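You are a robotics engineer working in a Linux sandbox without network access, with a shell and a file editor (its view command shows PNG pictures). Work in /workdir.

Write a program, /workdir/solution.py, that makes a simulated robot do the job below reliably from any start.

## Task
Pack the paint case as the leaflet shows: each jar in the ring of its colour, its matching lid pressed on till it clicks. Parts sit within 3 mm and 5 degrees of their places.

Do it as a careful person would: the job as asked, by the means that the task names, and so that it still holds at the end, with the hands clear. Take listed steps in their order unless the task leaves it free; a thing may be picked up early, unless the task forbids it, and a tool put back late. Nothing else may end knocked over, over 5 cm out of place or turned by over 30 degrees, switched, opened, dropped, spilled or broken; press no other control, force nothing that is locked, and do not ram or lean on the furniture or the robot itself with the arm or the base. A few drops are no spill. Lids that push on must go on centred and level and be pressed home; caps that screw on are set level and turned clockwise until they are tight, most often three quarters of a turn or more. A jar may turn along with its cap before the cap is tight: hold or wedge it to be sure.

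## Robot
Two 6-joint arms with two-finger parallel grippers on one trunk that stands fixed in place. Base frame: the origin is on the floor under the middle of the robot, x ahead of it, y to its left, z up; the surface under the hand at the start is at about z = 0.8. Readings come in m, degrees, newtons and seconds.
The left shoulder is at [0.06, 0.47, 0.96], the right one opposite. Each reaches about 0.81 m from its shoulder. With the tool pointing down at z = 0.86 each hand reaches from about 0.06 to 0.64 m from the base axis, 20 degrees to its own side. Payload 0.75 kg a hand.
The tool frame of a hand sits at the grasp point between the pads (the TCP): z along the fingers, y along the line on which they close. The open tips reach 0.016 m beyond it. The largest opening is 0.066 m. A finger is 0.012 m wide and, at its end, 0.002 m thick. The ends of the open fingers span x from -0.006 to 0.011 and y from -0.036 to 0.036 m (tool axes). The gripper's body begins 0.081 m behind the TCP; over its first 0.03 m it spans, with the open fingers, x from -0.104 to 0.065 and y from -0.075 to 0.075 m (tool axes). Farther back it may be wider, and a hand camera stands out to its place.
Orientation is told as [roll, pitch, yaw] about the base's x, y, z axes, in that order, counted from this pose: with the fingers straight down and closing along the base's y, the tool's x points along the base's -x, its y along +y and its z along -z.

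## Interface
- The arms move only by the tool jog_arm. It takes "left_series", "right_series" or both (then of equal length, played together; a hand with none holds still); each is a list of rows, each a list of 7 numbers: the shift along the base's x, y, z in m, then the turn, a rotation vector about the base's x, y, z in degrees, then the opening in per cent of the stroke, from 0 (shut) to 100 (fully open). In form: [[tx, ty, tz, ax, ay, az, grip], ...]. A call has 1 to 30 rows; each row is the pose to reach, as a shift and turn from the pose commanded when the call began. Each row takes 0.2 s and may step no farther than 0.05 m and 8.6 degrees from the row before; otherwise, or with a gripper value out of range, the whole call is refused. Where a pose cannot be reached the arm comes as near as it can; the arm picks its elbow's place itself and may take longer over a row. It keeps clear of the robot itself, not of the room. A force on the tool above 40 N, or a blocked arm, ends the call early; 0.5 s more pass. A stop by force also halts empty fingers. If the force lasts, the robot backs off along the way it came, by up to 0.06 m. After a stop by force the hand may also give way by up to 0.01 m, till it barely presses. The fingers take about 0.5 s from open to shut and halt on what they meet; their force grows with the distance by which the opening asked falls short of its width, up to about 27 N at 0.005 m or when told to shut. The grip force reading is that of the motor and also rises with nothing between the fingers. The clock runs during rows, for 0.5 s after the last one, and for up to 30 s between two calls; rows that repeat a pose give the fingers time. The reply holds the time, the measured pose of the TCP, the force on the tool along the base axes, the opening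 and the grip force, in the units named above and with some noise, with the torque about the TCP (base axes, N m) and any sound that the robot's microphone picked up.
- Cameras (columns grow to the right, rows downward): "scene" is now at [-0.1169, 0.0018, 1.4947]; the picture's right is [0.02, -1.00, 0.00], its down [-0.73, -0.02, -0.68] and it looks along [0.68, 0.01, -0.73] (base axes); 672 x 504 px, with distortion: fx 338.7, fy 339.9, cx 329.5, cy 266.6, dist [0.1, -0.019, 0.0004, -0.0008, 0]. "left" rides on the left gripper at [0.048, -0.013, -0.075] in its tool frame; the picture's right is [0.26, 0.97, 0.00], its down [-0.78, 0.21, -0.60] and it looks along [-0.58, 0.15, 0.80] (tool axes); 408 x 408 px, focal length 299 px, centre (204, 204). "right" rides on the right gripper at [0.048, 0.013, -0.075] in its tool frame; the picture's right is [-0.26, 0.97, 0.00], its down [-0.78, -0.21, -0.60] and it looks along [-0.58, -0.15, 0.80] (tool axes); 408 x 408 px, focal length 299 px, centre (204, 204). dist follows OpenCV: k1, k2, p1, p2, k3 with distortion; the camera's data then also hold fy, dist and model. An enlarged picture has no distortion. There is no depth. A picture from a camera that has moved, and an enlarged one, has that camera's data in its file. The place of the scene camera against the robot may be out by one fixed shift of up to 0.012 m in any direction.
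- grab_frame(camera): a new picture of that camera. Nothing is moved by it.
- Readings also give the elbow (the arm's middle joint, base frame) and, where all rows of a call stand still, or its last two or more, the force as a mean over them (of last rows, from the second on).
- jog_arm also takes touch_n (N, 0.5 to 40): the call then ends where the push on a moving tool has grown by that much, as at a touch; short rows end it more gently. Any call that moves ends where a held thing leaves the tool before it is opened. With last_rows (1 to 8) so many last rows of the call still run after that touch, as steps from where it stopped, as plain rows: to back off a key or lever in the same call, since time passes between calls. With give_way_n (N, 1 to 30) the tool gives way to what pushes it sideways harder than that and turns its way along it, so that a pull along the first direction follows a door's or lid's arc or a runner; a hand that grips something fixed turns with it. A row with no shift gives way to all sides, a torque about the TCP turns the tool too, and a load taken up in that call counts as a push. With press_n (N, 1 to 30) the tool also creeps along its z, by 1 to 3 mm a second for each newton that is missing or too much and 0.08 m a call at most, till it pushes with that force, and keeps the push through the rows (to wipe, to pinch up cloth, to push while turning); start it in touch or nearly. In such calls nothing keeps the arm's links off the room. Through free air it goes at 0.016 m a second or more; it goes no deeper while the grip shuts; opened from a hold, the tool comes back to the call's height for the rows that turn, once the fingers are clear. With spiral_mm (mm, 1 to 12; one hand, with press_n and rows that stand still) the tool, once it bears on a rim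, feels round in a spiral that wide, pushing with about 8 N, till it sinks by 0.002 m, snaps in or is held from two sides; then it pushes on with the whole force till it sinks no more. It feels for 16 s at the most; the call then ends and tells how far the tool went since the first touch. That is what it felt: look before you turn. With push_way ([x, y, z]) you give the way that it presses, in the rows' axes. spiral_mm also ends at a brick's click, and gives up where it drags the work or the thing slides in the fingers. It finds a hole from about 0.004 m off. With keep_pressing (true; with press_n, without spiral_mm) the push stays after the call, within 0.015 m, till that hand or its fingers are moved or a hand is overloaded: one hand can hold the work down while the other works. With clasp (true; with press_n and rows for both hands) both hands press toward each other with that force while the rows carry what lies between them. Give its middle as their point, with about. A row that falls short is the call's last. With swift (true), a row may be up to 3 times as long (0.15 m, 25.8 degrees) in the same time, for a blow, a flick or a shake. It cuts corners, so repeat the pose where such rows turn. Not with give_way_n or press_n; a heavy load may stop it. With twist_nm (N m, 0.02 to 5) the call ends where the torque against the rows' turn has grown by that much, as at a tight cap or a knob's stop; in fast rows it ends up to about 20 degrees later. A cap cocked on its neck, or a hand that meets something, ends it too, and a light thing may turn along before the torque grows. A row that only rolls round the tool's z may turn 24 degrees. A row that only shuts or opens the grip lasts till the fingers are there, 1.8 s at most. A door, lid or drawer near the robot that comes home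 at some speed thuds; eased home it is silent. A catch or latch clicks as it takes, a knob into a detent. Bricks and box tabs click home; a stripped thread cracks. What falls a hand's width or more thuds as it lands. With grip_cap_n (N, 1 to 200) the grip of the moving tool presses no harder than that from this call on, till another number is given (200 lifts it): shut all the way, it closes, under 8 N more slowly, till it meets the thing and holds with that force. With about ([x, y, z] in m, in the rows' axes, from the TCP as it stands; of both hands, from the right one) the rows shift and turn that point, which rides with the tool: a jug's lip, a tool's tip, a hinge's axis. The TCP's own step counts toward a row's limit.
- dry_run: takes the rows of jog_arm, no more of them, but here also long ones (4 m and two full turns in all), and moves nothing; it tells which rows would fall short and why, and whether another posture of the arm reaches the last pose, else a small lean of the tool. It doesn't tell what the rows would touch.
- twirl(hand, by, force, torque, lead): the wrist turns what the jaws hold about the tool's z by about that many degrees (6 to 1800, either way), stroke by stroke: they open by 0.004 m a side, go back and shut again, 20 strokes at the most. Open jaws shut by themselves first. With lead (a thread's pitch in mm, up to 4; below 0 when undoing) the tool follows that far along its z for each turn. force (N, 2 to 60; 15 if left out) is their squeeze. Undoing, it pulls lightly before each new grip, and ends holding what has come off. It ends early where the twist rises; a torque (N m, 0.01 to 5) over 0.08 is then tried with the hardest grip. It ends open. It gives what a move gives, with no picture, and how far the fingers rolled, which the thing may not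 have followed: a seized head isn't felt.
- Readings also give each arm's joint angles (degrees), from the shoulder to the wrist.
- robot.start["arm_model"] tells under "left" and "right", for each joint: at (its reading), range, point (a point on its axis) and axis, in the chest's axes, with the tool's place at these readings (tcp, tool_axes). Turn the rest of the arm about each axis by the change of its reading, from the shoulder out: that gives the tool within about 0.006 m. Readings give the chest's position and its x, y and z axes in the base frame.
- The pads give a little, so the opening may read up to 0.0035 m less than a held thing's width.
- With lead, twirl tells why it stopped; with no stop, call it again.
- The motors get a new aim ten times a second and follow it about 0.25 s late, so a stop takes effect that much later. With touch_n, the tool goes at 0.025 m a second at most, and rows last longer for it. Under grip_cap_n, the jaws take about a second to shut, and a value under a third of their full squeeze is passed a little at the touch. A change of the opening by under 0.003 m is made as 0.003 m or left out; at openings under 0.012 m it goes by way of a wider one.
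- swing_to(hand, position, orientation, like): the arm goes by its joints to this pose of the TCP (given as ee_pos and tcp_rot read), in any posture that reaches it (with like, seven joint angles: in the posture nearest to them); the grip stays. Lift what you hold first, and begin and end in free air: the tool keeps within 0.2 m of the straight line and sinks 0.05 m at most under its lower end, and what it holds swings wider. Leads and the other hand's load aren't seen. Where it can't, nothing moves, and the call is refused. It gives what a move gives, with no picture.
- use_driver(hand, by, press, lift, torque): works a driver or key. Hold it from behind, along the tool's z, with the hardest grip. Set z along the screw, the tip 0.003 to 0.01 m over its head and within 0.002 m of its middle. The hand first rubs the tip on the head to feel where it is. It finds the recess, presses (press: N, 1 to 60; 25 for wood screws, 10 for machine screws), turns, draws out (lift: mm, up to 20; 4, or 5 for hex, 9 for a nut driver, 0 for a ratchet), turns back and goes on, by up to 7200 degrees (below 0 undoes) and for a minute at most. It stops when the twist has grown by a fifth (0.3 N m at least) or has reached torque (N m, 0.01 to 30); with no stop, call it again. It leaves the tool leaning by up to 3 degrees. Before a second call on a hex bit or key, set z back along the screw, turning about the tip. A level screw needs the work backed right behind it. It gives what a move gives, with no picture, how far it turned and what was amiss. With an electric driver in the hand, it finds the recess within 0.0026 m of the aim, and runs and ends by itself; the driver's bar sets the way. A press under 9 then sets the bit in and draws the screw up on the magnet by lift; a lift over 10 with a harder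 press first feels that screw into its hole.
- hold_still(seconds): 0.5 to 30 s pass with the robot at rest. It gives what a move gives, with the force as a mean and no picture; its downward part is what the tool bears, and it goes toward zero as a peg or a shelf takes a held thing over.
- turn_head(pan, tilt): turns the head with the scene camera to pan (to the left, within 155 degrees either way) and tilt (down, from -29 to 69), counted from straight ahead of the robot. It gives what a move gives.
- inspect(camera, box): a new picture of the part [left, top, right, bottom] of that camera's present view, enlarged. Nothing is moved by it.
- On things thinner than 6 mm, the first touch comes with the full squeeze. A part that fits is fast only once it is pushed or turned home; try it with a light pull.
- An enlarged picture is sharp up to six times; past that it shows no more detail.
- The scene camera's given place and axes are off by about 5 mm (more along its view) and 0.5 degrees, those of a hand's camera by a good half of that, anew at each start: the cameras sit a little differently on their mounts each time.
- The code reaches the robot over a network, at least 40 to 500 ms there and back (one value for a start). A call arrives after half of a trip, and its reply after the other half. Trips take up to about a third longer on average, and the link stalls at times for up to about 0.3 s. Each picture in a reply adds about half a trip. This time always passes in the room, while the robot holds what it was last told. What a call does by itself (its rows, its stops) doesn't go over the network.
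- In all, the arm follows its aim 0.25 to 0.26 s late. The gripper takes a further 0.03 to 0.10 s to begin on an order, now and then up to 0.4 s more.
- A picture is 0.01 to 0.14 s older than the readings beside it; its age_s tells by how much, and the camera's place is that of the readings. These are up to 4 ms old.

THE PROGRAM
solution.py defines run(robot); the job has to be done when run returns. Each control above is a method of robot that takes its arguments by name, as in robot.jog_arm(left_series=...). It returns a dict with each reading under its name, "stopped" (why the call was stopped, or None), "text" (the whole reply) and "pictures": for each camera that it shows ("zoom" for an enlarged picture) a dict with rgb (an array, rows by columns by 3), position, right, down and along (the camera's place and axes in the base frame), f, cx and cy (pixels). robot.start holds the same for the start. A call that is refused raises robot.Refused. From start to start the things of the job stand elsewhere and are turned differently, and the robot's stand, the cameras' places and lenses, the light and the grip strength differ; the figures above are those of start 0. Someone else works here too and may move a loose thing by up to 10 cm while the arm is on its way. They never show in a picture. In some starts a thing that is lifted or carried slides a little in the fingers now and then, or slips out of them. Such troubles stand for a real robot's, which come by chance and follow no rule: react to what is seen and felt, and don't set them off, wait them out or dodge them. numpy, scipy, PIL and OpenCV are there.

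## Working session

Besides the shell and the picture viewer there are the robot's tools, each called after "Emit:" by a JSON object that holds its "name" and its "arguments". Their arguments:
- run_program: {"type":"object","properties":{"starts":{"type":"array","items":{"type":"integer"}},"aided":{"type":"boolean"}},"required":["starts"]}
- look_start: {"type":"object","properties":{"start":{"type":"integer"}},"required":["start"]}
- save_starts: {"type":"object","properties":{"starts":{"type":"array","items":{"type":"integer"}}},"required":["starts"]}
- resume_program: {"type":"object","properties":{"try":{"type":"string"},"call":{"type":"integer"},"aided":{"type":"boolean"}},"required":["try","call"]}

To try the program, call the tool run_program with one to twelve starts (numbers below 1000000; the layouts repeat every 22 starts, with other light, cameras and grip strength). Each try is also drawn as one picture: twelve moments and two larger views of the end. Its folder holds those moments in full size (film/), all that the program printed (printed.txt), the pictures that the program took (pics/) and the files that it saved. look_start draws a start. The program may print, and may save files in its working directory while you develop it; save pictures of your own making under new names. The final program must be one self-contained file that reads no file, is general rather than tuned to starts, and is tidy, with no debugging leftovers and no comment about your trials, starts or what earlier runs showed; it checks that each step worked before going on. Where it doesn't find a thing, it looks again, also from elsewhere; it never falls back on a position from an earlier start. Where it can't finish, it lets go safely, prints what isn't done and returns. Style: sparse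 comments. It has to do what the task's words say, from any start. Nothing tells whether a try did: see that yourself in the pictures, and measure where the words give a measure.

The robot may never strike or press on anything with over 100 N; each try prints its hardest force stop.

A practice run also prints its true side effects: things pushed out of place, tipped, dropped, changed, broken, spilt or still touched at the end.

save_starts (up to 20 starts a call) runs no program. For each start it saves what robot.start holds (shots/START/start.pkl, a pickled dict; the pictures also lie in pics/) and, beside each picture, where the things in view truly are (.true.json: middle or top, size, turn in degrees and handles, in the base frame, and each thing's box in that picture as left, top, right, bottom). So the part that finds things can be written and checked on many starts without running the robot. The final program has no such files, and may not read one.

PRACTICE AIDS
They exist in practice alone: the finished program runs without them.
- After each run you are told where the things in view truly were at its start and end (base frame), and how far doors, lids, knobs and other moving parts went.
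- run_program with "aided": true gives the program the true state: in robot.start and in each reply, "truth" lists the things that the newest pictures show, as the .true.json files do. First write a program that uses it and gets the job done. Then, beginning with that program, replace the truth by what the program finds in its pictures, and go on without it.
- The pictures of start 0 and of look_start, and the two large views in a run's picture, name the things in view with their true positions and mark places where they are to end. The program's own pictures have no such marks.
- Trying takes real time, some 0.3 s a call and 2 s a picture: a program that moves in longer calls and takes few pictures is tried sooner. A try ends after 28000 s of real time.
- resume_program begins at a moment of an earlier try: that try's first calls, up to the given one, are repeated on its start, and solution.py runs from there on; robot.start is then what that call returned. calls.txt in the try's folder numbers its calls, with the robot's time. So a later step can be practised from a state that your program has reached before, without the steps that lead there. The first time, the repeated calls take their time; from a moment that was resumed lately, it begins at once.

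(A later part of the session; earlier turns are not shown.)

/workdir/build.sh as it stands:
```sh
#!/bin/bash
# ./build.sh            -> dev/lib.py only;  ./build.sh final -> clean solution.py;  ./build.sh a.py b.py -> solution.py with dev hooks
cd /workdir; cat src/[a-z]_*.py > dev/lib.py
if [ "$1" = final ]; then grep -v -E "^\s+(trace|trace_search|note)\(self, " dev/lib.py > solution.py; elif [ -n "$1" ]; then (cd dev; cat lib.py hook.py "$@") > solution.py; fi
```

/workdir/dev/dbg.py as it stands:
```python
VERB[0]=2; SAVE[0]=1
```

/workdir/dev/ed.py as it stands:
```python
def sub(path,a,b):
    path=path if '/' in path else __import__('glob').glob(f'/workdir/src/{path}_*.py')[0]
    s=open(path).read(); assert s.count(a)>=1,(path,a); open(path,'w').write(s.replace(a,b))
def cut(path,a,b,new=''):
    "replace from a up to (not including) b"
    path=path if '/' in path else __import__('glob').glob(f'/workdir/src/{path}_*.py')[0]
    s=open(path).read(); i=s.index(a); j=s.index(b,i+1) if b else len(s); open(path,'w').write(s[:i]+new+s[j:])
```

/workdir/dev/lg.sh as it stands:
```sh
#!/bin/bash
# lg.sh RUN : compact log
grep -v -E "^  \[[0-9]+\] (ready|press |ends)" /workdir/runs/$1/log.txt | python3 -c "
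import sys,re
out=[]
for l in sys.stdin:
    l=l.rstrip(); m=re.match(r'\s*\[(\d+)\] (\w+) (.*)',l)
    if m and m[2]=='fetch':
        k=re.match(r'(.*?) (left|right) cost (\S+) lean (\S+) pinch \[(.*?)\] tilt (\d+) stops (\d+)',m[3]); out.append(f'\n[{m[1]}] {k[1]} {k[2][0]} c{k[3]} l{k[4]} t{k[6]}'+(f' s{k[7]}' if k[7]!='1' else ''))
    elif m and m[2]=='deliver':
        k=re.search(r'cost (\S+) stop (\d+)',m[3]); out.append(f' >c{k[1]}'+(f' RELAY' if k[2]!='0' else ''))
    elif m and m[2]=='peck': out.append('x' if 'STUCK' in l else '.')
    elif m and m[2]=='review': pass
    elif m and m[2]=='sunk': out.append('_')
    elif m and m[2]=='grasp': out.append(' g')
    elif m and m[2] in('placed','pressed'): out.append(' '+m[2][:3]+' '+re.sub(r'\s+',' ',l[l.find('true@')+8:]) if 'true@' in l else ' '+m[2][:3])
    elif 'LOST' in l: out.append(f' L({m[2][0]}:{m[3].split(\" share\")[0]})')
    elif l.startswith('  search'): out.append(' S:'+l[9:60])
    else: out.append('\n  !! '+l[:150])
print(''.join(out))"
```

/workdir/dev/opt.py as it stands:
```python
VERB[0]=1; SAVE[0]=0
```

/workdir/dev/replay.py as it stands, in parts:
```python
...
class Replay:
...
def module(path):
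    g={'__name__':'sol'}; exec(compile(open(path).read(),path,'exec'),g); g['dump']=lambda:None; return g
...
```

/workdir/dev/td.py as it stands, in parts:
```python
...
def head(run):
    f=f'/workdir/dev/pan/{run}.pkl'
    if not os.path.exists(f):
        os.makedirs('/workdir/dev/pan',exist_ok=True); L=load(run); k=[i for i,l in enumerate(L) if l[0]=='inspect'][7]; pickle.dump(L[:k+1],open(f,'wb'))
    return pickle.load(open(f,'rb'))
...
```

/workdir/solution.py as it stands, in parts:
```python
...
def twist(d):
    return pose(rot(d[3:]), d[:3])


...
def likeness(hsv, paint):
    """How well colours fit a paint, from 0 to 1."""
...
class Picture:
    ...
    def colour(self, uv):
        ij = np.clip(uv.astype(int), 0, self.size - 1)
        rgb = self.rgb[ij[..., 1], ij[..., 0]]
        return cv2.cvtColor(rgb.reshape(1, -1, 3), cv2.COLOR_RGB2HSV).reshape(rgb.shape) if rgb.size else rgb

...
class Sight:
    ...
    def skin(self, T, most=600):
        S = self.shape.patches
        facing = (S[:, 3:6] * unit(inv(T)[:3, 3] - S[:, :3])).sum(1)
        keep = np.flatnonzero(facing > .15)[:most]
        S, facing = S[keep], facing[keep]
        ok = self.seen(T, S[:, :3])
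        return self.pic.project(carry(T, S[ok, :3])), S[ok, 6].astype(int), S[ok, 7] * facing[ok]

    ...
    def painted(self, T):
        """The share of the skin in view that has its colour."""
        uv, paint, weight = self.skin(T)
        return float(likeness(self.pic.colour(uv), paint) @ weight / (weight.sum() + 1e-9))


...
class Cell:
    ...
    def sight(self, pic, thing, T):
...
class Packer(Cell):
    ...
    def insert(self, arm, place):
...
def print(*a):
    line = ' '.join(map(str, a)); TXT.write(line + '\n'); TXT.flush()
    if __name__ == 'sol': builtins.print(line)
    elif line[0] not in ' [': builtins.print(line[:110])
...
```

```bash
cd /workdir; for s in 319 325 334 322 323; do echo "=== $s"; dev/lg.sh 027_start$s | cut -c1-170 | grep -E "!!|RELAY|xxx|L\(|S:" ; done
```

```text
=== 319
 S:s mill [(0.47, 1, (493, -543)), (0.47, 0, (493, -54 S:r cup [(0.64, 87, (416, -460)), (0.64, 87, (416, -4 S:l red jar [(0.82, 85, (596, 445)), (0.82, 85, (596, S:l yel
[59] dark divider r c0.1 l0 t1 g >c0.0..xxxxxx....._ pla  [ 0.63 -0.24 -0. ] tilt 0
  !! the bottle is caught on the way down >c0.0.___ pla  [ 2.01 -2. -0.1 ] tilt 0
[207] cup r c9.5 l100 t93 s55 g >c6.1 RELAY_
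  !! the right arm was stopped: stopped in row 5 (right hand): the held thing left the tool; the commanded pose is now the measured one S:s cup [(0.55, 1, (509, -348)), (
[307] yellow jar l c0.2 l8 t0 L(l:green jar) g >c0.2._ pla  [-0. 1. -0.] tilt 0
[379] green jar l c0.1 l8 t0 g >c0.0 L(s:green jar)._ pla  [-0. 1. -0.] tilt 0
[436] red jar l c9.6 l112 t86 s163 g >c7.0 RELAY_
[589] white lid l c0.8 l8 t18 g >c0.0 L(s:white lid) L(s:white lid). pla  [0.61 0.08 1.7 ] tilt 0 pre  [ 0.61 0.11 -0.3 ] tilt 0
  !! The case is packed.
  !! END calls 701 t=1220 clock=970 267744
=== 325
 S:l green jar [(0.59, 85, (484, 275)), (0.59, 85, (48 S:l yellow lid [(0.7, 24, (264, 370)), (0.7, 23, (264 S:l blue lid [(0.68, 34, (264, 293)), (0.67, 29, (263
  !! the left arm was stopped: stopped in row 16 (left hand): the held thing left the tool; the commanded pose is now the measured one S:s red jar [(0.64, 89, (529, 317))
[276] red jar l c9.2 l70 t90 s181 L(l:green jar) L(l:green jar) g >c6.2 RELAY_
[348] black jar l c0.0 l0 t1 L(l:white jar) g >c0.0._ pla  [ 0.44 0.06 -0. ] tilt 0
[429] green jar l c8.4 l100 t86 s235 g >c5.9 RELAY
  !! the left arm was stopped: stopped in row 4 (left hand): the held thing left the tool; the commanded pose is now the measured one S:s green jar [(0.45, 89, (470, 295)
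[461] green jar l c7.6 l100 t84 s235 g >c5.9 RELAY_
[510] red lid l c0.3 l8 t0 g >c0.0. pla  [-1.25 -1.04 -0.3 ] tilt 0 S:l green lid [(0.65, 4, (391, 329)), (0.65, 1, (390,
  !! The case is packed.
  !! END calls 689 t=1383 clock=1182 266396
=== 334
 S:l white lid [(0.74, 37, (441, 409)), (0.73, 33, (44
  !! the yellow jar is caught on the way down >c0.9._ pla  [-0.45 0.09 -0. ] tilt 0
[269] white jar l c1.1 l24 t1 L(l:green lid) g >c0.7._ pla  [-0.44 1.11 -0. ] tilt 0
[402] white lid l c1.6 l32 t36 g >c1.3 L(s:white lid) L(s:white lid). pla  [-0.29 0.41 1.7 ] tilt 0 pre  [-0.28 0.42 -0.3 ] tilt 0
  !! The case is packed.
  !! END calls 611 t=1188 clock=973 267372
=== 322
 S:l white jar [(0.62, 0, (397, 240)), (0.62, 0, (397, S:l blue lid [(0.71, 22, (283, 122)), (0.7, 20, (282,
[26] pale divider r c0.1 l0 t0 L(r:bottle) g >c0.0._ pla [ 0.08 -0.75 -0. ] tilt 0
  !! the yellow jar is caught on the way down >c0.6x._ pla  [ 0.88 -1.11 0. ] tilt 0
  !! The case is packed.
  !! END calls 584 t=1142 clock=914 259460
=== 323
 S:r muller [(0.76, 16, (541, -394)), (0.76, 16, (541, S:l blue lid [(0.68, 20, (420, 280)), (0.68, 20, (420
[27] pale divider r c1.6 l24 t0 g >c1.0. L(r:pale divider)_ pla [-0. -0. -0.] tilt 0
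[189] soap r c0.8 l16 t2 L(r:soap)
  !! the soap is not where it was S:s soap [(0.65, 2, (537, -320)), (0.64, 3, (534, -31 S:r soap [(0.8, 2, (531, -318)), (0.8, 2, (531, -318)
[205] soap r c0.8 l16 t2 g >c1.7 L(r:case) L(r:case)._ L(r:case) pla  [ 1. -2. -0.] tilt 0
[292] yellow jar l c0.6 l16 t0 L(l:green jar) g >c0.4._ pla  [ 0. -0. -0.] tilt 0
[480] black lid l c0.8 l16 t1 g >c0.1xxxxx. pla
  !! The case is packed.
  !! END calls 627 t=1213 clock=989 268336
```

```bash
cd /workdir; for s in 319 321 322 323 324 325 334 337; do echo "=== $s"; grep review runs/027_start$s/log.txt | grep -E "muller|bottle|cup|soap" | tail -4 | cut -c1-150; done
```

```text
=== 319
  [701] review muller [ 0.21 -0.29  0.1   0.45 -0.19  0.  ] true@701 [ 0.01 -2.   -0.55] tilt 0
  [701] review bottle [ 1.57 -0.41  0.03 -0.34  0.03  0.  ] true@701 [ 2.01 -2.   -0.1 ] tilt 0
  [701] review soap [ 0.38 -0.56  0.41  0.22 -0.49 -0.68] true@701 [ 0. -2.  0.] tilt 0
  [701] review cup [ 0.41  0.54  0.81 -0.13 -0.11  0.  ] true@701 [ 0.  -1.   0.5] tilt 0
=== 321
  [604] review muller [ 0.71  0.6  -0.02  0.5  -0.26  0.  ] true@604 [ 0.3   0.85 -0.55] tilt 0
  [604] review bottle [ 0.53 -0.22  0.05 -0.29 -0.02  0.  ] true@604 [ 0.33  0.68 -0.1 ] tilt 0
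  [604] review soap [-0.01 -0.36  0.94 -0.72 -0.79 -0.78] true@604 [-0.12  0.66 -0.  ] tilt 0
  [604] review cup [ 0.13 -0.58  0.67 -0.17 -0.04  0.  ] true@604 [ 0.81 -0.21  0.5 ] tilt 0
=== 322
  [584] review muller [ 0.36 -1.09 -0.14  0.39 -0.16  0.  ] true@584 [-0.11 -1.82 -0.55] tilt 0
  [584] review bottle [ 0.85  0.43  0.18 -0.16 -0.35  0.  ] true@584 [-0.15  0.34 -0.1 ] tilt 0
  [584] review soap [-0.56 -0.39 -0.   -0.15 -0.47 -0.8 ] true@584 [-0.71  0.28 -0.  ] tilt 0
  [584] review cup [-0.83  0.12  0.54 -0.24  0.09  0.  ] true@584 [-0.75  0.12  0.5 ] tilt 0
=== 323
  [627] review muller [ 1.04  0.27 -0.1   0.65 -0.27  0.  ] true@627 [ 1.01 -0.   -0.55] tilt 0
  [627] review bottle [ 0.83 -0.44  0.18 -0.37 -0.19  0.  ] true@627 [ 1.01 -0.   -0.1 ] tilt 0
  [627] review soap [-0.08 -0.31  0.42 -0.08 -0.09 -0.19] true@627 [-0. -0. -0.] tilt 0
  [627] review cup [ 0.67 -0.62  0.77 -0.17 -0.1   0.  ] true@627 [ 1.  -1.   0.5] tilt 0
=== 324
  [831] review muller [ 0.59  0.13  0.17  0.27 -0.17  0.  ] true@831 [ 0.41  0.09 -0.55] tilt 0
  [831] review bottle [ 1.48 -1.22  0.06 -0.1  -0.07  0.  ] true@831 [ 2.43 -0.79 -0.1 ] tilt 0
  [831] review soap [ 0.52 -0.55  0.06  0.46 -0.35 -0.41] true@831 [ 0.63  0.17 -0.  ] tilt 0
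  [831] review cup [ 0.32  0.36  0.51 -0.14  0.05  0.  ] true@831 [0.62 0.09 0.5 ] tilt 0
=== 325
  [689] review muller [ 0.66 -0.17 -0.01  0.17 -0.22  0.  ] true@689 [ 0.61 -1.09 -0.55] tilt 0
  [689] review bottle [ 0.16  1.02  0.22  0.24 -0.18  0.  ] true@689 [-0.34  0.85 -0.1 ] tilt 0
  [689] review soap [ 0.41 -0.74  0.21  1.11 -0.16 -0.47] true@689 [ 0.39 -1.18 -0.  ] tilt 0
  [689] review cup [ 0.91  0.19  0.58 -0.27 -0.05  0.  ] true@689 [ 0.4  -0.09  0.5 ] tilt 0
=== 334
  [611] review muller [ 0.87 -0.45  0.01  0.58 -0.37  0.  ] true@611 [ 0.61 -1.09 -0.55] tilt 0
  [611] review bottle [ 0.18 -0.15 -0.15 -0.62  0.09  0.  ] true@611 [-0.34  0.85 -0.1 ] tilt 0
  [611] review soap [-0.32 -0.39  0.47 -0.13 -0.71 -0.66] true@611 [-1.59 -0.14 -0.  ] tilt 0
  [611] review cup [ 0.95  1.39  0.5  -0.18 -0.08  0.  ] true@611 [0.41 0.91 0.5 ] tilt 0
=== 337
  [580] review muller [ 1.37  0.38 -0.11  0.34 -0.28  0.  ] true@580 [ 0.44 -0.35 -0.55] tilt 0
  [580] review bottle [-0.12  0.04  0.33 -0.1  -0.06  0.  ] true@580 [-0.89  0.21 -0.1 ] tilt 0
  [580] review soap [ 1.12 -0.42  0.14  1.21 -0.83 -0.53] true@580 [ 0.11 -1.63 -0.  ] tilt 0
  [580] review cup [-0.22  0.38  0.56 -0.17 -0.08  0.  ] true@580 [-0.26  0.07  0.5 ] tilt 0
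```

```bash
cd /workdir; for s in 319 334 322; do echo "== $s"; grep -B9 -A8 "caught on the way" runs/027_start$s/log.txt | cut -c1-170; done; grep -A40 "fetch dark divider" runs/027_start319/log.txt | cut -c1-150 | head -42
```

```text
== 319
  [139] peck muller 40 ok [ 0.34 -0.78 31.49  0.05 -0.28  0.  ]
  [143] sunk muller [ 0.68 -1.12 -0.18 -0.19 -0.12  0.  ] true@143 [ 0.43 -0.91 -0.55] tilt 1
  [147] sunk muller [ 0.15 -0.72 -0.2  -0.03  0.02  0.  ] true@147 [ 0.43 -0.91 -0.55] tilt 0
  [150] placed muller [ 0.2  -0.61 -0.04  0.3  -0.09  0.  ] true@150 [ 0.43 -0.91 -0.55] tilt 0
[150] fetch bottle right cost 0.1 lean 8 pinch [ 0.  0. 76.] tilt 1 stops 1 t=447 clock=238
  [157] grasp bottle [ 0.2  -0.49 -0.37  0.17 -0.23  0.  ] lean 8 z 0.8078
  [160] deliver bottle cost 0.0 stop 0 w 20.7 
  [167] ready bottle [-0.19  0.86 43.46  0.01 -0.11  0.  ] lean 8
  [168] peck bottle 40 ok [ 0.55 -0.13 35.24 -0.06 -0.17  0.  ]
the bottle is caught on the way down
  [175] deliver bottle cost 0.0 stop 0 w 20.7 
  [182] ready bottle [-0.2  -0.11 44.84  0.26 -0.05  0.  ] lean 9
  [183] peck bottle 40 ok [-0.09 -0.23 37.62  0.15  0.25  0.  ]
  [188] sunk bottle [ 0.52  1.18  0.83  0.3  -0.    0.  ] true@188 [ 1.38  2.19 -0.1 ] tilt 0
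  [191] sunk bottle [-1.57 -0.47  1.24  0.2   0.44  0.  ] true@191 [-0.58  0.16 -0.1 ] tilt 0
  [195] sunk bottle [0.69 0.18 1.01 0.12 0.11 0.  ] true@195 [ 2.01 -1.   -0.1 ] tilt 0
  [198] placed bottle [ 1.52 -0.31  0.04 -0.   -0.18  0.  ] true@198 [ 2.01 -2.   -0.1 ] tilt 0
[207] fetch cup right cost 9.5 lean 100 pinch [ 0.  0. 32.] tilt 93 stops 55 t=535 clock=300
== 334
  [227] ready red jar [-0.24  0.01 20.92 -0.13  0.06  0.  ] lean 49
  [228] peck red jar 16 ok [-0.28  0.05 13.64  0.06 -0.08  0.  ]
  [231] sunk red jar [-0.12 -0.2   0.1   0.03 -0.2   0.  ] true@231 [-0. -0. -0.] tilt 1
  [234] placed red jar [-0.43 -1.22  0.37  0.1  -0.11  0.  ] true@234 [-0.  0. -0.] tilt 0
[234] fetch yellow jar left cost 2.2 lean 40 pinch [ 0.  0. 27.] tilt 0 stops 1 t=590 clock=380
  [241] grasp yellow jar [ 0.4  -0.71 -0.18 -0.13 -0.09  0.07] lean 40 z 0.8071
  [244] deliver yellow jar cost 0.9 stop 0 w 34.9 
  [251] ready yellow jar [-1.32  0.61 17.89 -0.37  0.31  0.  ] lean 40
  [252] peck yellow jar 16 ok [ 0.58  0.78 12.83  0.07 -0.09  0.  ]
the yellow jar is caught on the way down
  [255] deliver yellow jar cost 0.9 stop 0 w 34.9 
  [262] ready yellow jar [-0.99 -0.37 18.81 -0.15 -0.05  0.  ] lean 40
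  [263] peck yellow jar 16 ok [-0.68  0.04 12.44  0.09  0.23  0.  ]
  [266] sunk yellow jar [ 0.02 -0.13 -0.08  0.2   0.09  0.  ] true@266 [-0.43  1.09 -0.  ] tilt 1
  [269] placed yellow jar [-0.53 -0.3  -0.18  0.19  0.01  0.  ] true@269 [-0.45  0.09 -0.  ] tilt 0
[269] fetch white jar left cost 1.1 lean 24 pinch [ 0.  0. 27.] tilt 1 stops 1 t=653 clock=432
   [273] left green lid share 0.63 paint 0.06 d [-0.27  0.01  0.04] [-0.13 -0.4  -0.03] mah 1.0 LOST [68.2  88.45 96.43  0.32  0.37  0.44  0.24  0.28  0.47]
  [276] grasp white jar [-0.53  0.2   0.08 -0.04 -0.08 -0.12] lean 24 z 0.8060
== 322
  [274] ready black jar [ 0.13  0.92 19.3  -0.02 -0.16  0.  ] lean 32
  [275] peck black jar 16 ok [-0.96  0.11 13.13  0.17 -0.14  0.  ]
  [278] sunk black jar [-0.64 -0.34 -0.55  0.09 -0.18  0.  ] true@278 [-0.88 -0.19 -0.  ] tilt 0
  [281] placed black jar [-1.08 -0.67 -0.2  -0.09 -0.18  0.  ] true@281 [-0.88 -0.19 -0.  ] tilt 0
[281] fetch yellow jar left cost 1.1 lean 24 pinch [ 0.  0. 27.] tilt 0 stops 1 t=669 clock=436
  [288] grasp yellow jar [-0.65  0.31  0.35 -0.12  0.22  0.  ] lean 24 z 0.8069
  [291] deliver yellow jar cost 0.6 stop 0 w 34.7 
  [298] ready yellow jar [-1.31  0.34 17.02 -0.26  0.04  0.  ] lean 24
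  [299] peck yellow jar 16 ok [-0.35  1.33 13.4   0.09 -0.21  0.  ]
the yellow jar is caught on the way down
  [302] deliver yellow jar cost 0.6 stop 0 w 34.7 
  [309] ready yellow jar [ 0.02 -0.53 17.35 -0.12 -0.13  0.  ] lean 25
  [310] peck yellow jar 16 STUCK [ 1.39 -0.53 15.18  0.03 -0.38  0.  ]
  [313] ready yellow jar [ 0.47 -0.73 19.96  0.18 -0.15  0.  ] lean 26
  [314] peck yellow jar 16 ok [-0.4  -0.79 12.56  0.22 -0.23  0.  ]
  [317] sunk yellow jar [ 0.78 -0.78 -0.22  0.14 -0.18  0.  ] true@317 [ 0.88 -1.11 -0.  ] tilt 0
  [320] placed yellow jar [ 0.1  -0.47  0.09  0.42  0.39  0.  ] true@320 [ 0.88 -1.11  0.  ] tilt 0
[320] fetch red jar left cost 2.7 lean 32 pinch [ 0.  0. 27.] tilt 1 stops 1 t=722 clock=490
[59] fetch dark divider right cost 0.1 lean 0 pinch [-33.   0.  28.] tilt 1 stops 1 t=290 clock=129
  [66] grasp dark divider [0.02 0.87 0.63 0.06 0.   0.03] lean 0 z 0.8087
  [69] deliver dark divider cost 0.0 stop 0 w 4.8 
  [76] ready dark divider [ 0.31 -1.02 41.85 -0.16  0.28 -0.11] lean 0
  [77] peck dark divider 40 ok [ 0.48 -1.49 34.58 -0.36 -0.32 -0.01]
  [79] peck dark divider 26 ok [ 1.01  0.8  21.93  0.25  0.   -0.03]
  [81] ends dark divider [-2.94 -5.86] [ 0.76 -0.23 21.6  -1.21  0.08  0.06]
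  [82] peck dark divider 20 STUCK [ 0.15  0.99 22.05  0.39  0.7   0.16]
  [84] peck dark divider 20 STUCK [ 0.21 -0.03 21.52  0.39  0.32  0.15]
  [86] peck dark divider 20 STUCK [-1.04  0.44 21.3   0.39  0.23  0.04]
  [88] peck dark divider 20 STUCK [-0.95 -0.04 21.4   0.39  0.34  0.05]
  [90] peck dark divider 20 STUCK [-0.41 -0.61 21.15  0.29  0.34 -0.05]
  [92] peck dark divider 20 STUCK [ 0.46 -0.45 20.94  0.09  0.25 -0.05]
  [97] ready dark divider [ 0.15 -0.09 40.85 -0.08  0.03  0.16] lean 2
  [98] peck dark divider 40 ok [ 0.31 -0.47 36.73 -0.08  0.03  0.16]
  [100] peck dark divider 26 ok [ 0.14 -0.29 24.17  0.13  0.24  0.06]
  [102] ends dark divider [-0.18 -6.5 ] [ 0.32 -2.26 22.66 -2.59 -0.1   0.01]
  [107] ready dark divider [ 1.91  0.34 41.03 -0.21 -0.17 -0.02] lean 9
  [108] peck dark divider 40 ok [ 1.47  0.16 35.74 -0.31 -0.27 -0.24]
  [110] peck dark divider 26 ok [-0.56 -0.19 23.59  0.4   0.15  0.31]
  [112] ends dark divider [-3.67 -1.84] [-0.22 -0.37 23.25  0.72  0.1   0.08]
  [113] peck dark divider 20 ok [-0.05 -0.61 16.57  0.22  0.2   0.  ]
  [115] ends dark divider [-3.4  -3.16] [-0.09 -0.48 16.72  0.08  0.27 -0.  ]
  [118] sunk dark divider [-0.41 -0.05  0.74  0.38  0.38  0.  ] true@118 [ 0.63 -0.24  1.  ] tilt 1
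  [121] placed dark divider [-0.12 -0.35  0.4  -0.53  0.12 -0.12] true@121 [ 0.63 -0.24 -0.  ] tilt 0
[121] fetch muller right cost 0.3 lean 16 pinch [ 0.  0. 59.] tilt 0 stops 1 t=402 clock=201
  [128] grasp muller [ 0.75  0.24  0.89  0.05 -0.3  -0.02] lean 16 z 0.8080
  [131] deliver muller cost 0.1 stop 0 w 27.0 
  [138] ready muller [-0.65 -0.02 43.55 -0.36  0.02  0.  ] lean 15
  [139] peck muller 40 ok [ 0.34 -0.78 31.49  0.05 -0.28  0.  ]
  [143] sunk muller [ 0.68 -1.12 -0.18 -0.19 -0.12  0.  ] true@143 [ 0.43 -0.91 -0.55] tilt 1
  [147] sunk muller [ 0.15 -0.72 -0.2  -0.03  0.02  0.  ] true@147 [ 0.43 -0.91 -0.55] tilt 0
  [150] placed muller [ 0.2  -0.61 -0.04  0.3  -0.09  0.  ] true@150 [ 0.43 -0.91 -0.55] tilt 0
[150] fetch bottle right cost 0.1 lean 8 pinch [ 0.  0. 76.] tilt 1 stops 1 t=447 clock=238
  [157] grasp bottle [ 0.2  -0.49 -0.37  0.17 -0.23  0.  ] lean 8 z 0.8078
  [160] deliver bottle cost 0.0 stop 0 w 20.7 
  [167] ready bottle [-0.19  0.86 43.46  0.01 -0.11  0.  ] lean 8
  [168] peck bottle 40 ok [ 0.55 -0.13 35.24 -0.06 -0.17  0.  ]
the bottle is caught on the way down
  [175] deliver bottle cost 0.0 stop 0 w 20.7 
  [182] ready bottle [-0.2  -0.11 44.84  0.26 -0.05  0.  ] lean 9
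```

```bash
cd /workdir; cat /tmp/q.py; python3 /tmp/q.py 027_start319 166 176 bottle; python3 /tmp/q.py 027_start334 250 257 yellow; python3 /tmp/q.py 027_start322 297 304 yellow;  sed -n 168,176p runs/027_start319/calls.txt | cut -c1-200
```

```text
import pickle,sys,numpy as np
run,lo,hi,name=sys.argv[1],int(sys.argv[2]),int(sys.argv[3]),sys.argv[4]
L=pickle.load(open(f'/workdir/runs/{run}/log.pkl','rb'))
for i in range(lo,hi+1):
    n,k,r=L[i]
    t=[t for t in r.get('truth',[]) if name in t['name']]
    c=[t for t in r.get('truth',[]) if 'case' in t['name']]
    s=''
    if 'right_ee_pos' in r: s=f"{np.round(r['right_ee_pos'],4)} {r['right_tcp_rot']} w {r['right_width']}"
    print(i,n,s,[(x['centre'],x['yaw'],x['tilt']) for x in t],[(x['centre'],x['yaw']) for x in c][:1] if i==lo else '', r.get('stopped') or '', 'THUD' if 'thud' in r.get('text','') else '')
166 inspect  [([0.478, -0.116, 0.893], -66.0, 0)] [([0.444, 0.008, 0.817], -91.0)]  
167 jog_arm [ 0.4804 -0.1141  0.9367] [-1.1, -7.9, 41.4] w 0.0207 [([0.479, -0.117, 0.89], -62.0, 1)]   
168 jog_arm [ 0.4795 -0.1148  0.9285] [-1.1, -7.8, 41.0] w 0.0207 [([0.478, -0.117, 0.882], -62.0, 1)]   
169 jog_arm [ 0.4791 -0.1149  0.9172] [-1.1, -8.3, 41.0] w 0.0207 [([0.478, -0.117, 0.871], -62.0, 0)]   
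170 jog_arm [ 0.4796 -0.1145  0.9057] [-1.0, -8.4, 41.0] w 0.0207 [([0.479, -0.117, 0.859], -62.0, 0)]   
171 jog_arm [ 0.4791 -0.1149  0.8985] [-0.8, -8.0, 41.5] w 0.0207 [([0.478, -0.118, 0.852], -62.0, 1)]   
172 jog_arm [ 0.4801 -0.1144  0.8987] [-0.8, -8.3, 41.5] w 0.0207 [([0.478, -0.117, 0.852], -62.0, 1)]   
173 jog_arm [ 0.4802 -0.1143  0.8987] [-0.8, -8.7, 41.5] w 0.0207 [([0.478, -0.117, 0.852], -62.0, 1)]   
174 jog_arm [ 0.4803 -0.1143  0.8987] [-0.8, -8.7, 41.5] w 0.0207 [([0.478, -0.117, 0.852], -62.0, 1)]   
175 jog_arm [ 0.4777 -0.1166  0.9245] [-0.8, -6.3, 41.4] w 0.0207 [([0.475, -0.12, 0.878], -62.0, 2)]   
176 jog_arm [ 0.4803 -0.115   0.9382] [-1.1, -7.3, 41.3] w 0.0207 [([0.479, -0.118, 0.892], -62.0, 1)]   
250 inspect  [([0.549, -0.018, 0.852], -151.0, 0), ([0.463, 0.265, 0.814], -91.0, 0)] [([0.516, -0.08, 0.817], -90.0)]  
251 jog_arm [ 0.2871 -0.4972  1.1282] [3.3, -1.8, 1.4] w 0.0512 [([0.549, -0.016, 0.851], -151.0, 1), ([0.463, 0.265, 0.814], -91.0, 0)]   
252 jog_arm [ 0.2871 -0.4972  1.1282] [3.3, -1.8, 1.4] w 0.0512 [([0.549, -0.018, 0.846], -151.0, 0), ([0.463, 0.265, 0.814], -91.0, 0)]   
253 jog_arm [ 0.287  -0.4973  1.1281] [3.3, -1.8, 1.4] w 0.0512 [([0.549, -0.018, 0.846], -151.0, 1), ([0.463, 0.265, 0.814], -91.0, 0)]   
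254 jog_arm [ 0.287  -0.4973  1.1281] [3.3, -1.8, 1.4] w 0.0512 [([0.55, -0.019, 0.847], -151.0, 2), ([0.463, 0.265, 0.814], -91.0, 0)]   
255 jog_arm [ 0.287  -0.4973  1.1281] [3.3, -1.8, 1.4] w 0.0512 [([0.546, -0.016, 0.865], -151.0, 2), ([0.463, 0.265, 0.814], -91.0, 0)]   
256 jog_arm [ 0.287  -0.4973  1.1282] [3.3, -1.8, 1.4] w 0.0512 [([0.548, -0.018, 0.864], -151.0, 0), ([0.463, 0.265, 0.814], -91.0, 0)]   
257 grab_frame  [([0.548, -0.018, 0.864], -151.0, 0), ([0.463, 0.265, 0.814], -91.0, 0)]   
297 inspect  [([0.404, -0.076, 0.849], -106.0, 1), ([0.322, 0.169, 0.814], -95.0, 0)] [([0.369, -0.138, 0.817], -92.0)]  
298 jog_arm [ 0.2958 -0.5001  1.1274] [1.0, 0.2, -3.4] w 0.0511 [([0.404, -0.076, 0.851], -107.0, 1), ([0.322, 0.169, 0.814], -95.0, 0)]   
299 jog_arm [ 0.2958 -0.5001  1.1274] [1.0, 0.2, -3.4] w 0.0511 [([0.405, -0.077, 0.847], -107.0, 1), ([0.322, 0.169, 0.814], -95.0, 0)]   
300 jog_arm [ 0.2958 -0.5001  1.1274] [1.0, 0.2, -3.4] w 0.0511 [([0.404, -0.078, 0.846], -106.0, 1), ([0.322, 0.169, 0.814], -95.0, 0)]   
301 jog_arm [ 0.2958 -0.5001  1.1274] [1.0, 0.2, -3.4] w 0.0511 [([0.404, -0.078, 0.847], -106.0, 1), ([0.322, 0.169, 0.814], -95.0, 0)]   
302 jog_arm [ 0.2958 -0.5001  1.1274] [1.0, 0.2, -3.4] w 0.0511 [([0.402, -0.075, 0.868], -107.0, 3), ([0.322, 0.169, 0.814], -95.0, 0)]   
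303 jog_arm [ 0.2958 -0.5001  1.1274] [1.0, 0.2, -3.4] w 0.0511 [([0.402, -0.078, 0.864], -107.0, 1), ([0.322, 0.169, 0.814], -95.0, 0)]   
304 grab_frame  [([0.402, -0.078, 0.863], -107.0, 1), ([0.322, 0.169, 0.814], -95.0, 0)]   
168 258.0 s jog_arm
169 260.0 s jog_arm
170 261.7 s jog_arm
171 263.1 s jog_arm
172 264.1 s jog_arm
173 265.1 s jog_arm
174 266.0 s jog_arm
175 268.4 s jog_arm
176 270.2 s jog_arm
```

```bash
cd /workdir; python3 - <<'EOF'
import sys; sys.path.insert(0,'/workdir/dev')
from ed import sub
sub('d','''    def painted(self, T):
        """The share of the skin in view that has its colour."""
        uv, paint, weight = self.skin(T)
        return float(likeness(self.pic.colour(uv), paint) @ weight / (weight.sum() + 1e-9))
''','''    def painted(self, T, shaded=False):
        """The share of the skin in view that has its colour; in the shade, it may be half as bright."""
        uv, paint, weight = self.skin(T)
        hsv = self.pic.colour(uv)
        return max(float(likeness(hsv * [1, 1, gain], paint) @ weight / (weight.sum() + 1e-9))
                   for gain in (1, 2)[:1 + shaded])
''')
sub('i','''            there = share > (.5 if familiar else .7) or share > .3 and sight.painted(T @ twist(d)) > .28
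''','''            there = (share > (.5 if familiar else .7)
                     or share > .3 and sight.painted(T @ twist(d), shaded=thing.holder in self.arms) > .28)
''')
sub('j','self.mishaps = Trouble, robot.Refused','self.mishaps = Trouble, robot.Refused, np.linalg.LinAlgError')
EOF
./build.sh opt.py; cp solution.py /tmp/dbg.py; cat dev/replay.py | head -40; cat > /tmp/rp_check.py <<'EOF'
import sys,os
sys.path.insert(0,'/workdir/dev')
from replay import module, Replay
os.makedirs('/tmp/rp',exist_ok=True); os.chdir('/tmp/rp')
g=module('/tmp/dbg.py'); out=[]
g['print']=lambda *a: out.append(' '.join(map(str,a)))
try: g['run'](Replay(sys.argv[1]))
except BaseException as e: out.append(repr(e)[:200])
print('\n'.join(l[:170] for l in out[-6:]))
EOF
(python3 /tmp/rp_check.py 027_start337 > /tmp/a.txt &  python3 /tmp/rp_check.py 027_start324 > /tmp/b.txt; wait); cat /tmp/a.txt; echo; cat /tmp/b.txt
```

```text
import sys,pickle,os
class Replay:
    class Refused(Exception): pass
    def __init__(s,run): s.L=pickle.load(open(f'/workdir/runs/{run}/log.pkl','rb')); s.start=s.L[0][2]; s.i=0
    def __getattr__(s,name):
        def f(**k):
            s.i+=1
            if s.i>=len(s.L) or s.L[s.i][0]!=name: print('DIVERGED at',s.i,name); raise SystemExit
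            return s.L[s.i][2]
        return f
def module(path):
    g={'__name__':'sol'}; exec(compile(open(path).read(),path,'exec'),g); g['dump']=lambda:None; return g
if __name__=='__main__':
    os.makedirs('/tmp/rp',exist_ok=True); os.chdir('/tmp/rp'); os.system('rm -f ov_*')
    g=module(sys.argv[2] if len(sys.argv)>2 else f'/workdir/runs/{sys.argv[1]}/solution.py'); g['run'](Replay(sys.argv[1]))
  [580] review green lid [-0.12 -0.23  0.48  2.72  1.22  0.  ] 
  [580] review blue lid [-0.2  -0.12  1.86  0.15 -0.04  0.  ] 
  [580] review white lid [0.07 0.1  0.72 3.31 0.85 0.  ] true@580 [ 0.2  -0.69 -0.3 ] tilt 0
  [580] review black lid [-0.68 -0.28  0.36  2.58  0.34  0.  ] 
The case is packed.
END calls 580 t=114 clock=876 396156

DIVERGED at 617 jog_arm
  [604] grasp white lid [-0.23  0.66  1.15  0.05 -0.09  0.02] lean 5 z 0.8089
  [607] deliver white lid cost 0.2 stop 0 w 36.9 
   [614] scene white jar share 0.41 paint 0.15 d [-0.1  -0.03  0.1 ] [ 0.05 -0.14  0.01] mah 1.0 LOST [42.18 59.71 71.97  0.05  0.08  0.11  0.19  0.23  0.3 ]
  [615] ready white lid [-2.87 -1.63 51.36 -1.05  0.12  0.  ] lean 17
END calls 616 t=142 clock=1011 492624
SystemExit()
```

```bash
cd /workdir; rm -rf /tmp/src_028; cp -r src /tmp/src_028; ./build.sh final; python3 dev/unused.py; wc -l solution.py; grep -n -E "trace|note\(self|open\(|pickle|truth" solution.py; python3 -c "
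import importlib.util as u; s=u.spec_from_file_location('s','solution.py'); m=u.module_from_spec(s); s.loader.exec_module(m); print(m.run)"; rm -rf __pycache__; md5sum solution.py; df -h /workdir | tail -1
```

```text
unused def run
stored never loaded set()
undefined set()
long [] lines 2078
2078 solution.py
33:    sine, cosine = np.linalg.norm(v), (np.trace(R) - 1) / 2
882:    def note(self, reading):
<function run at 0x7fb4dfb3c680>
2e06934fc0512c4ff722acee74fcdac9  solution.py
/dev/vda        252G   15G   67G  19% /
```

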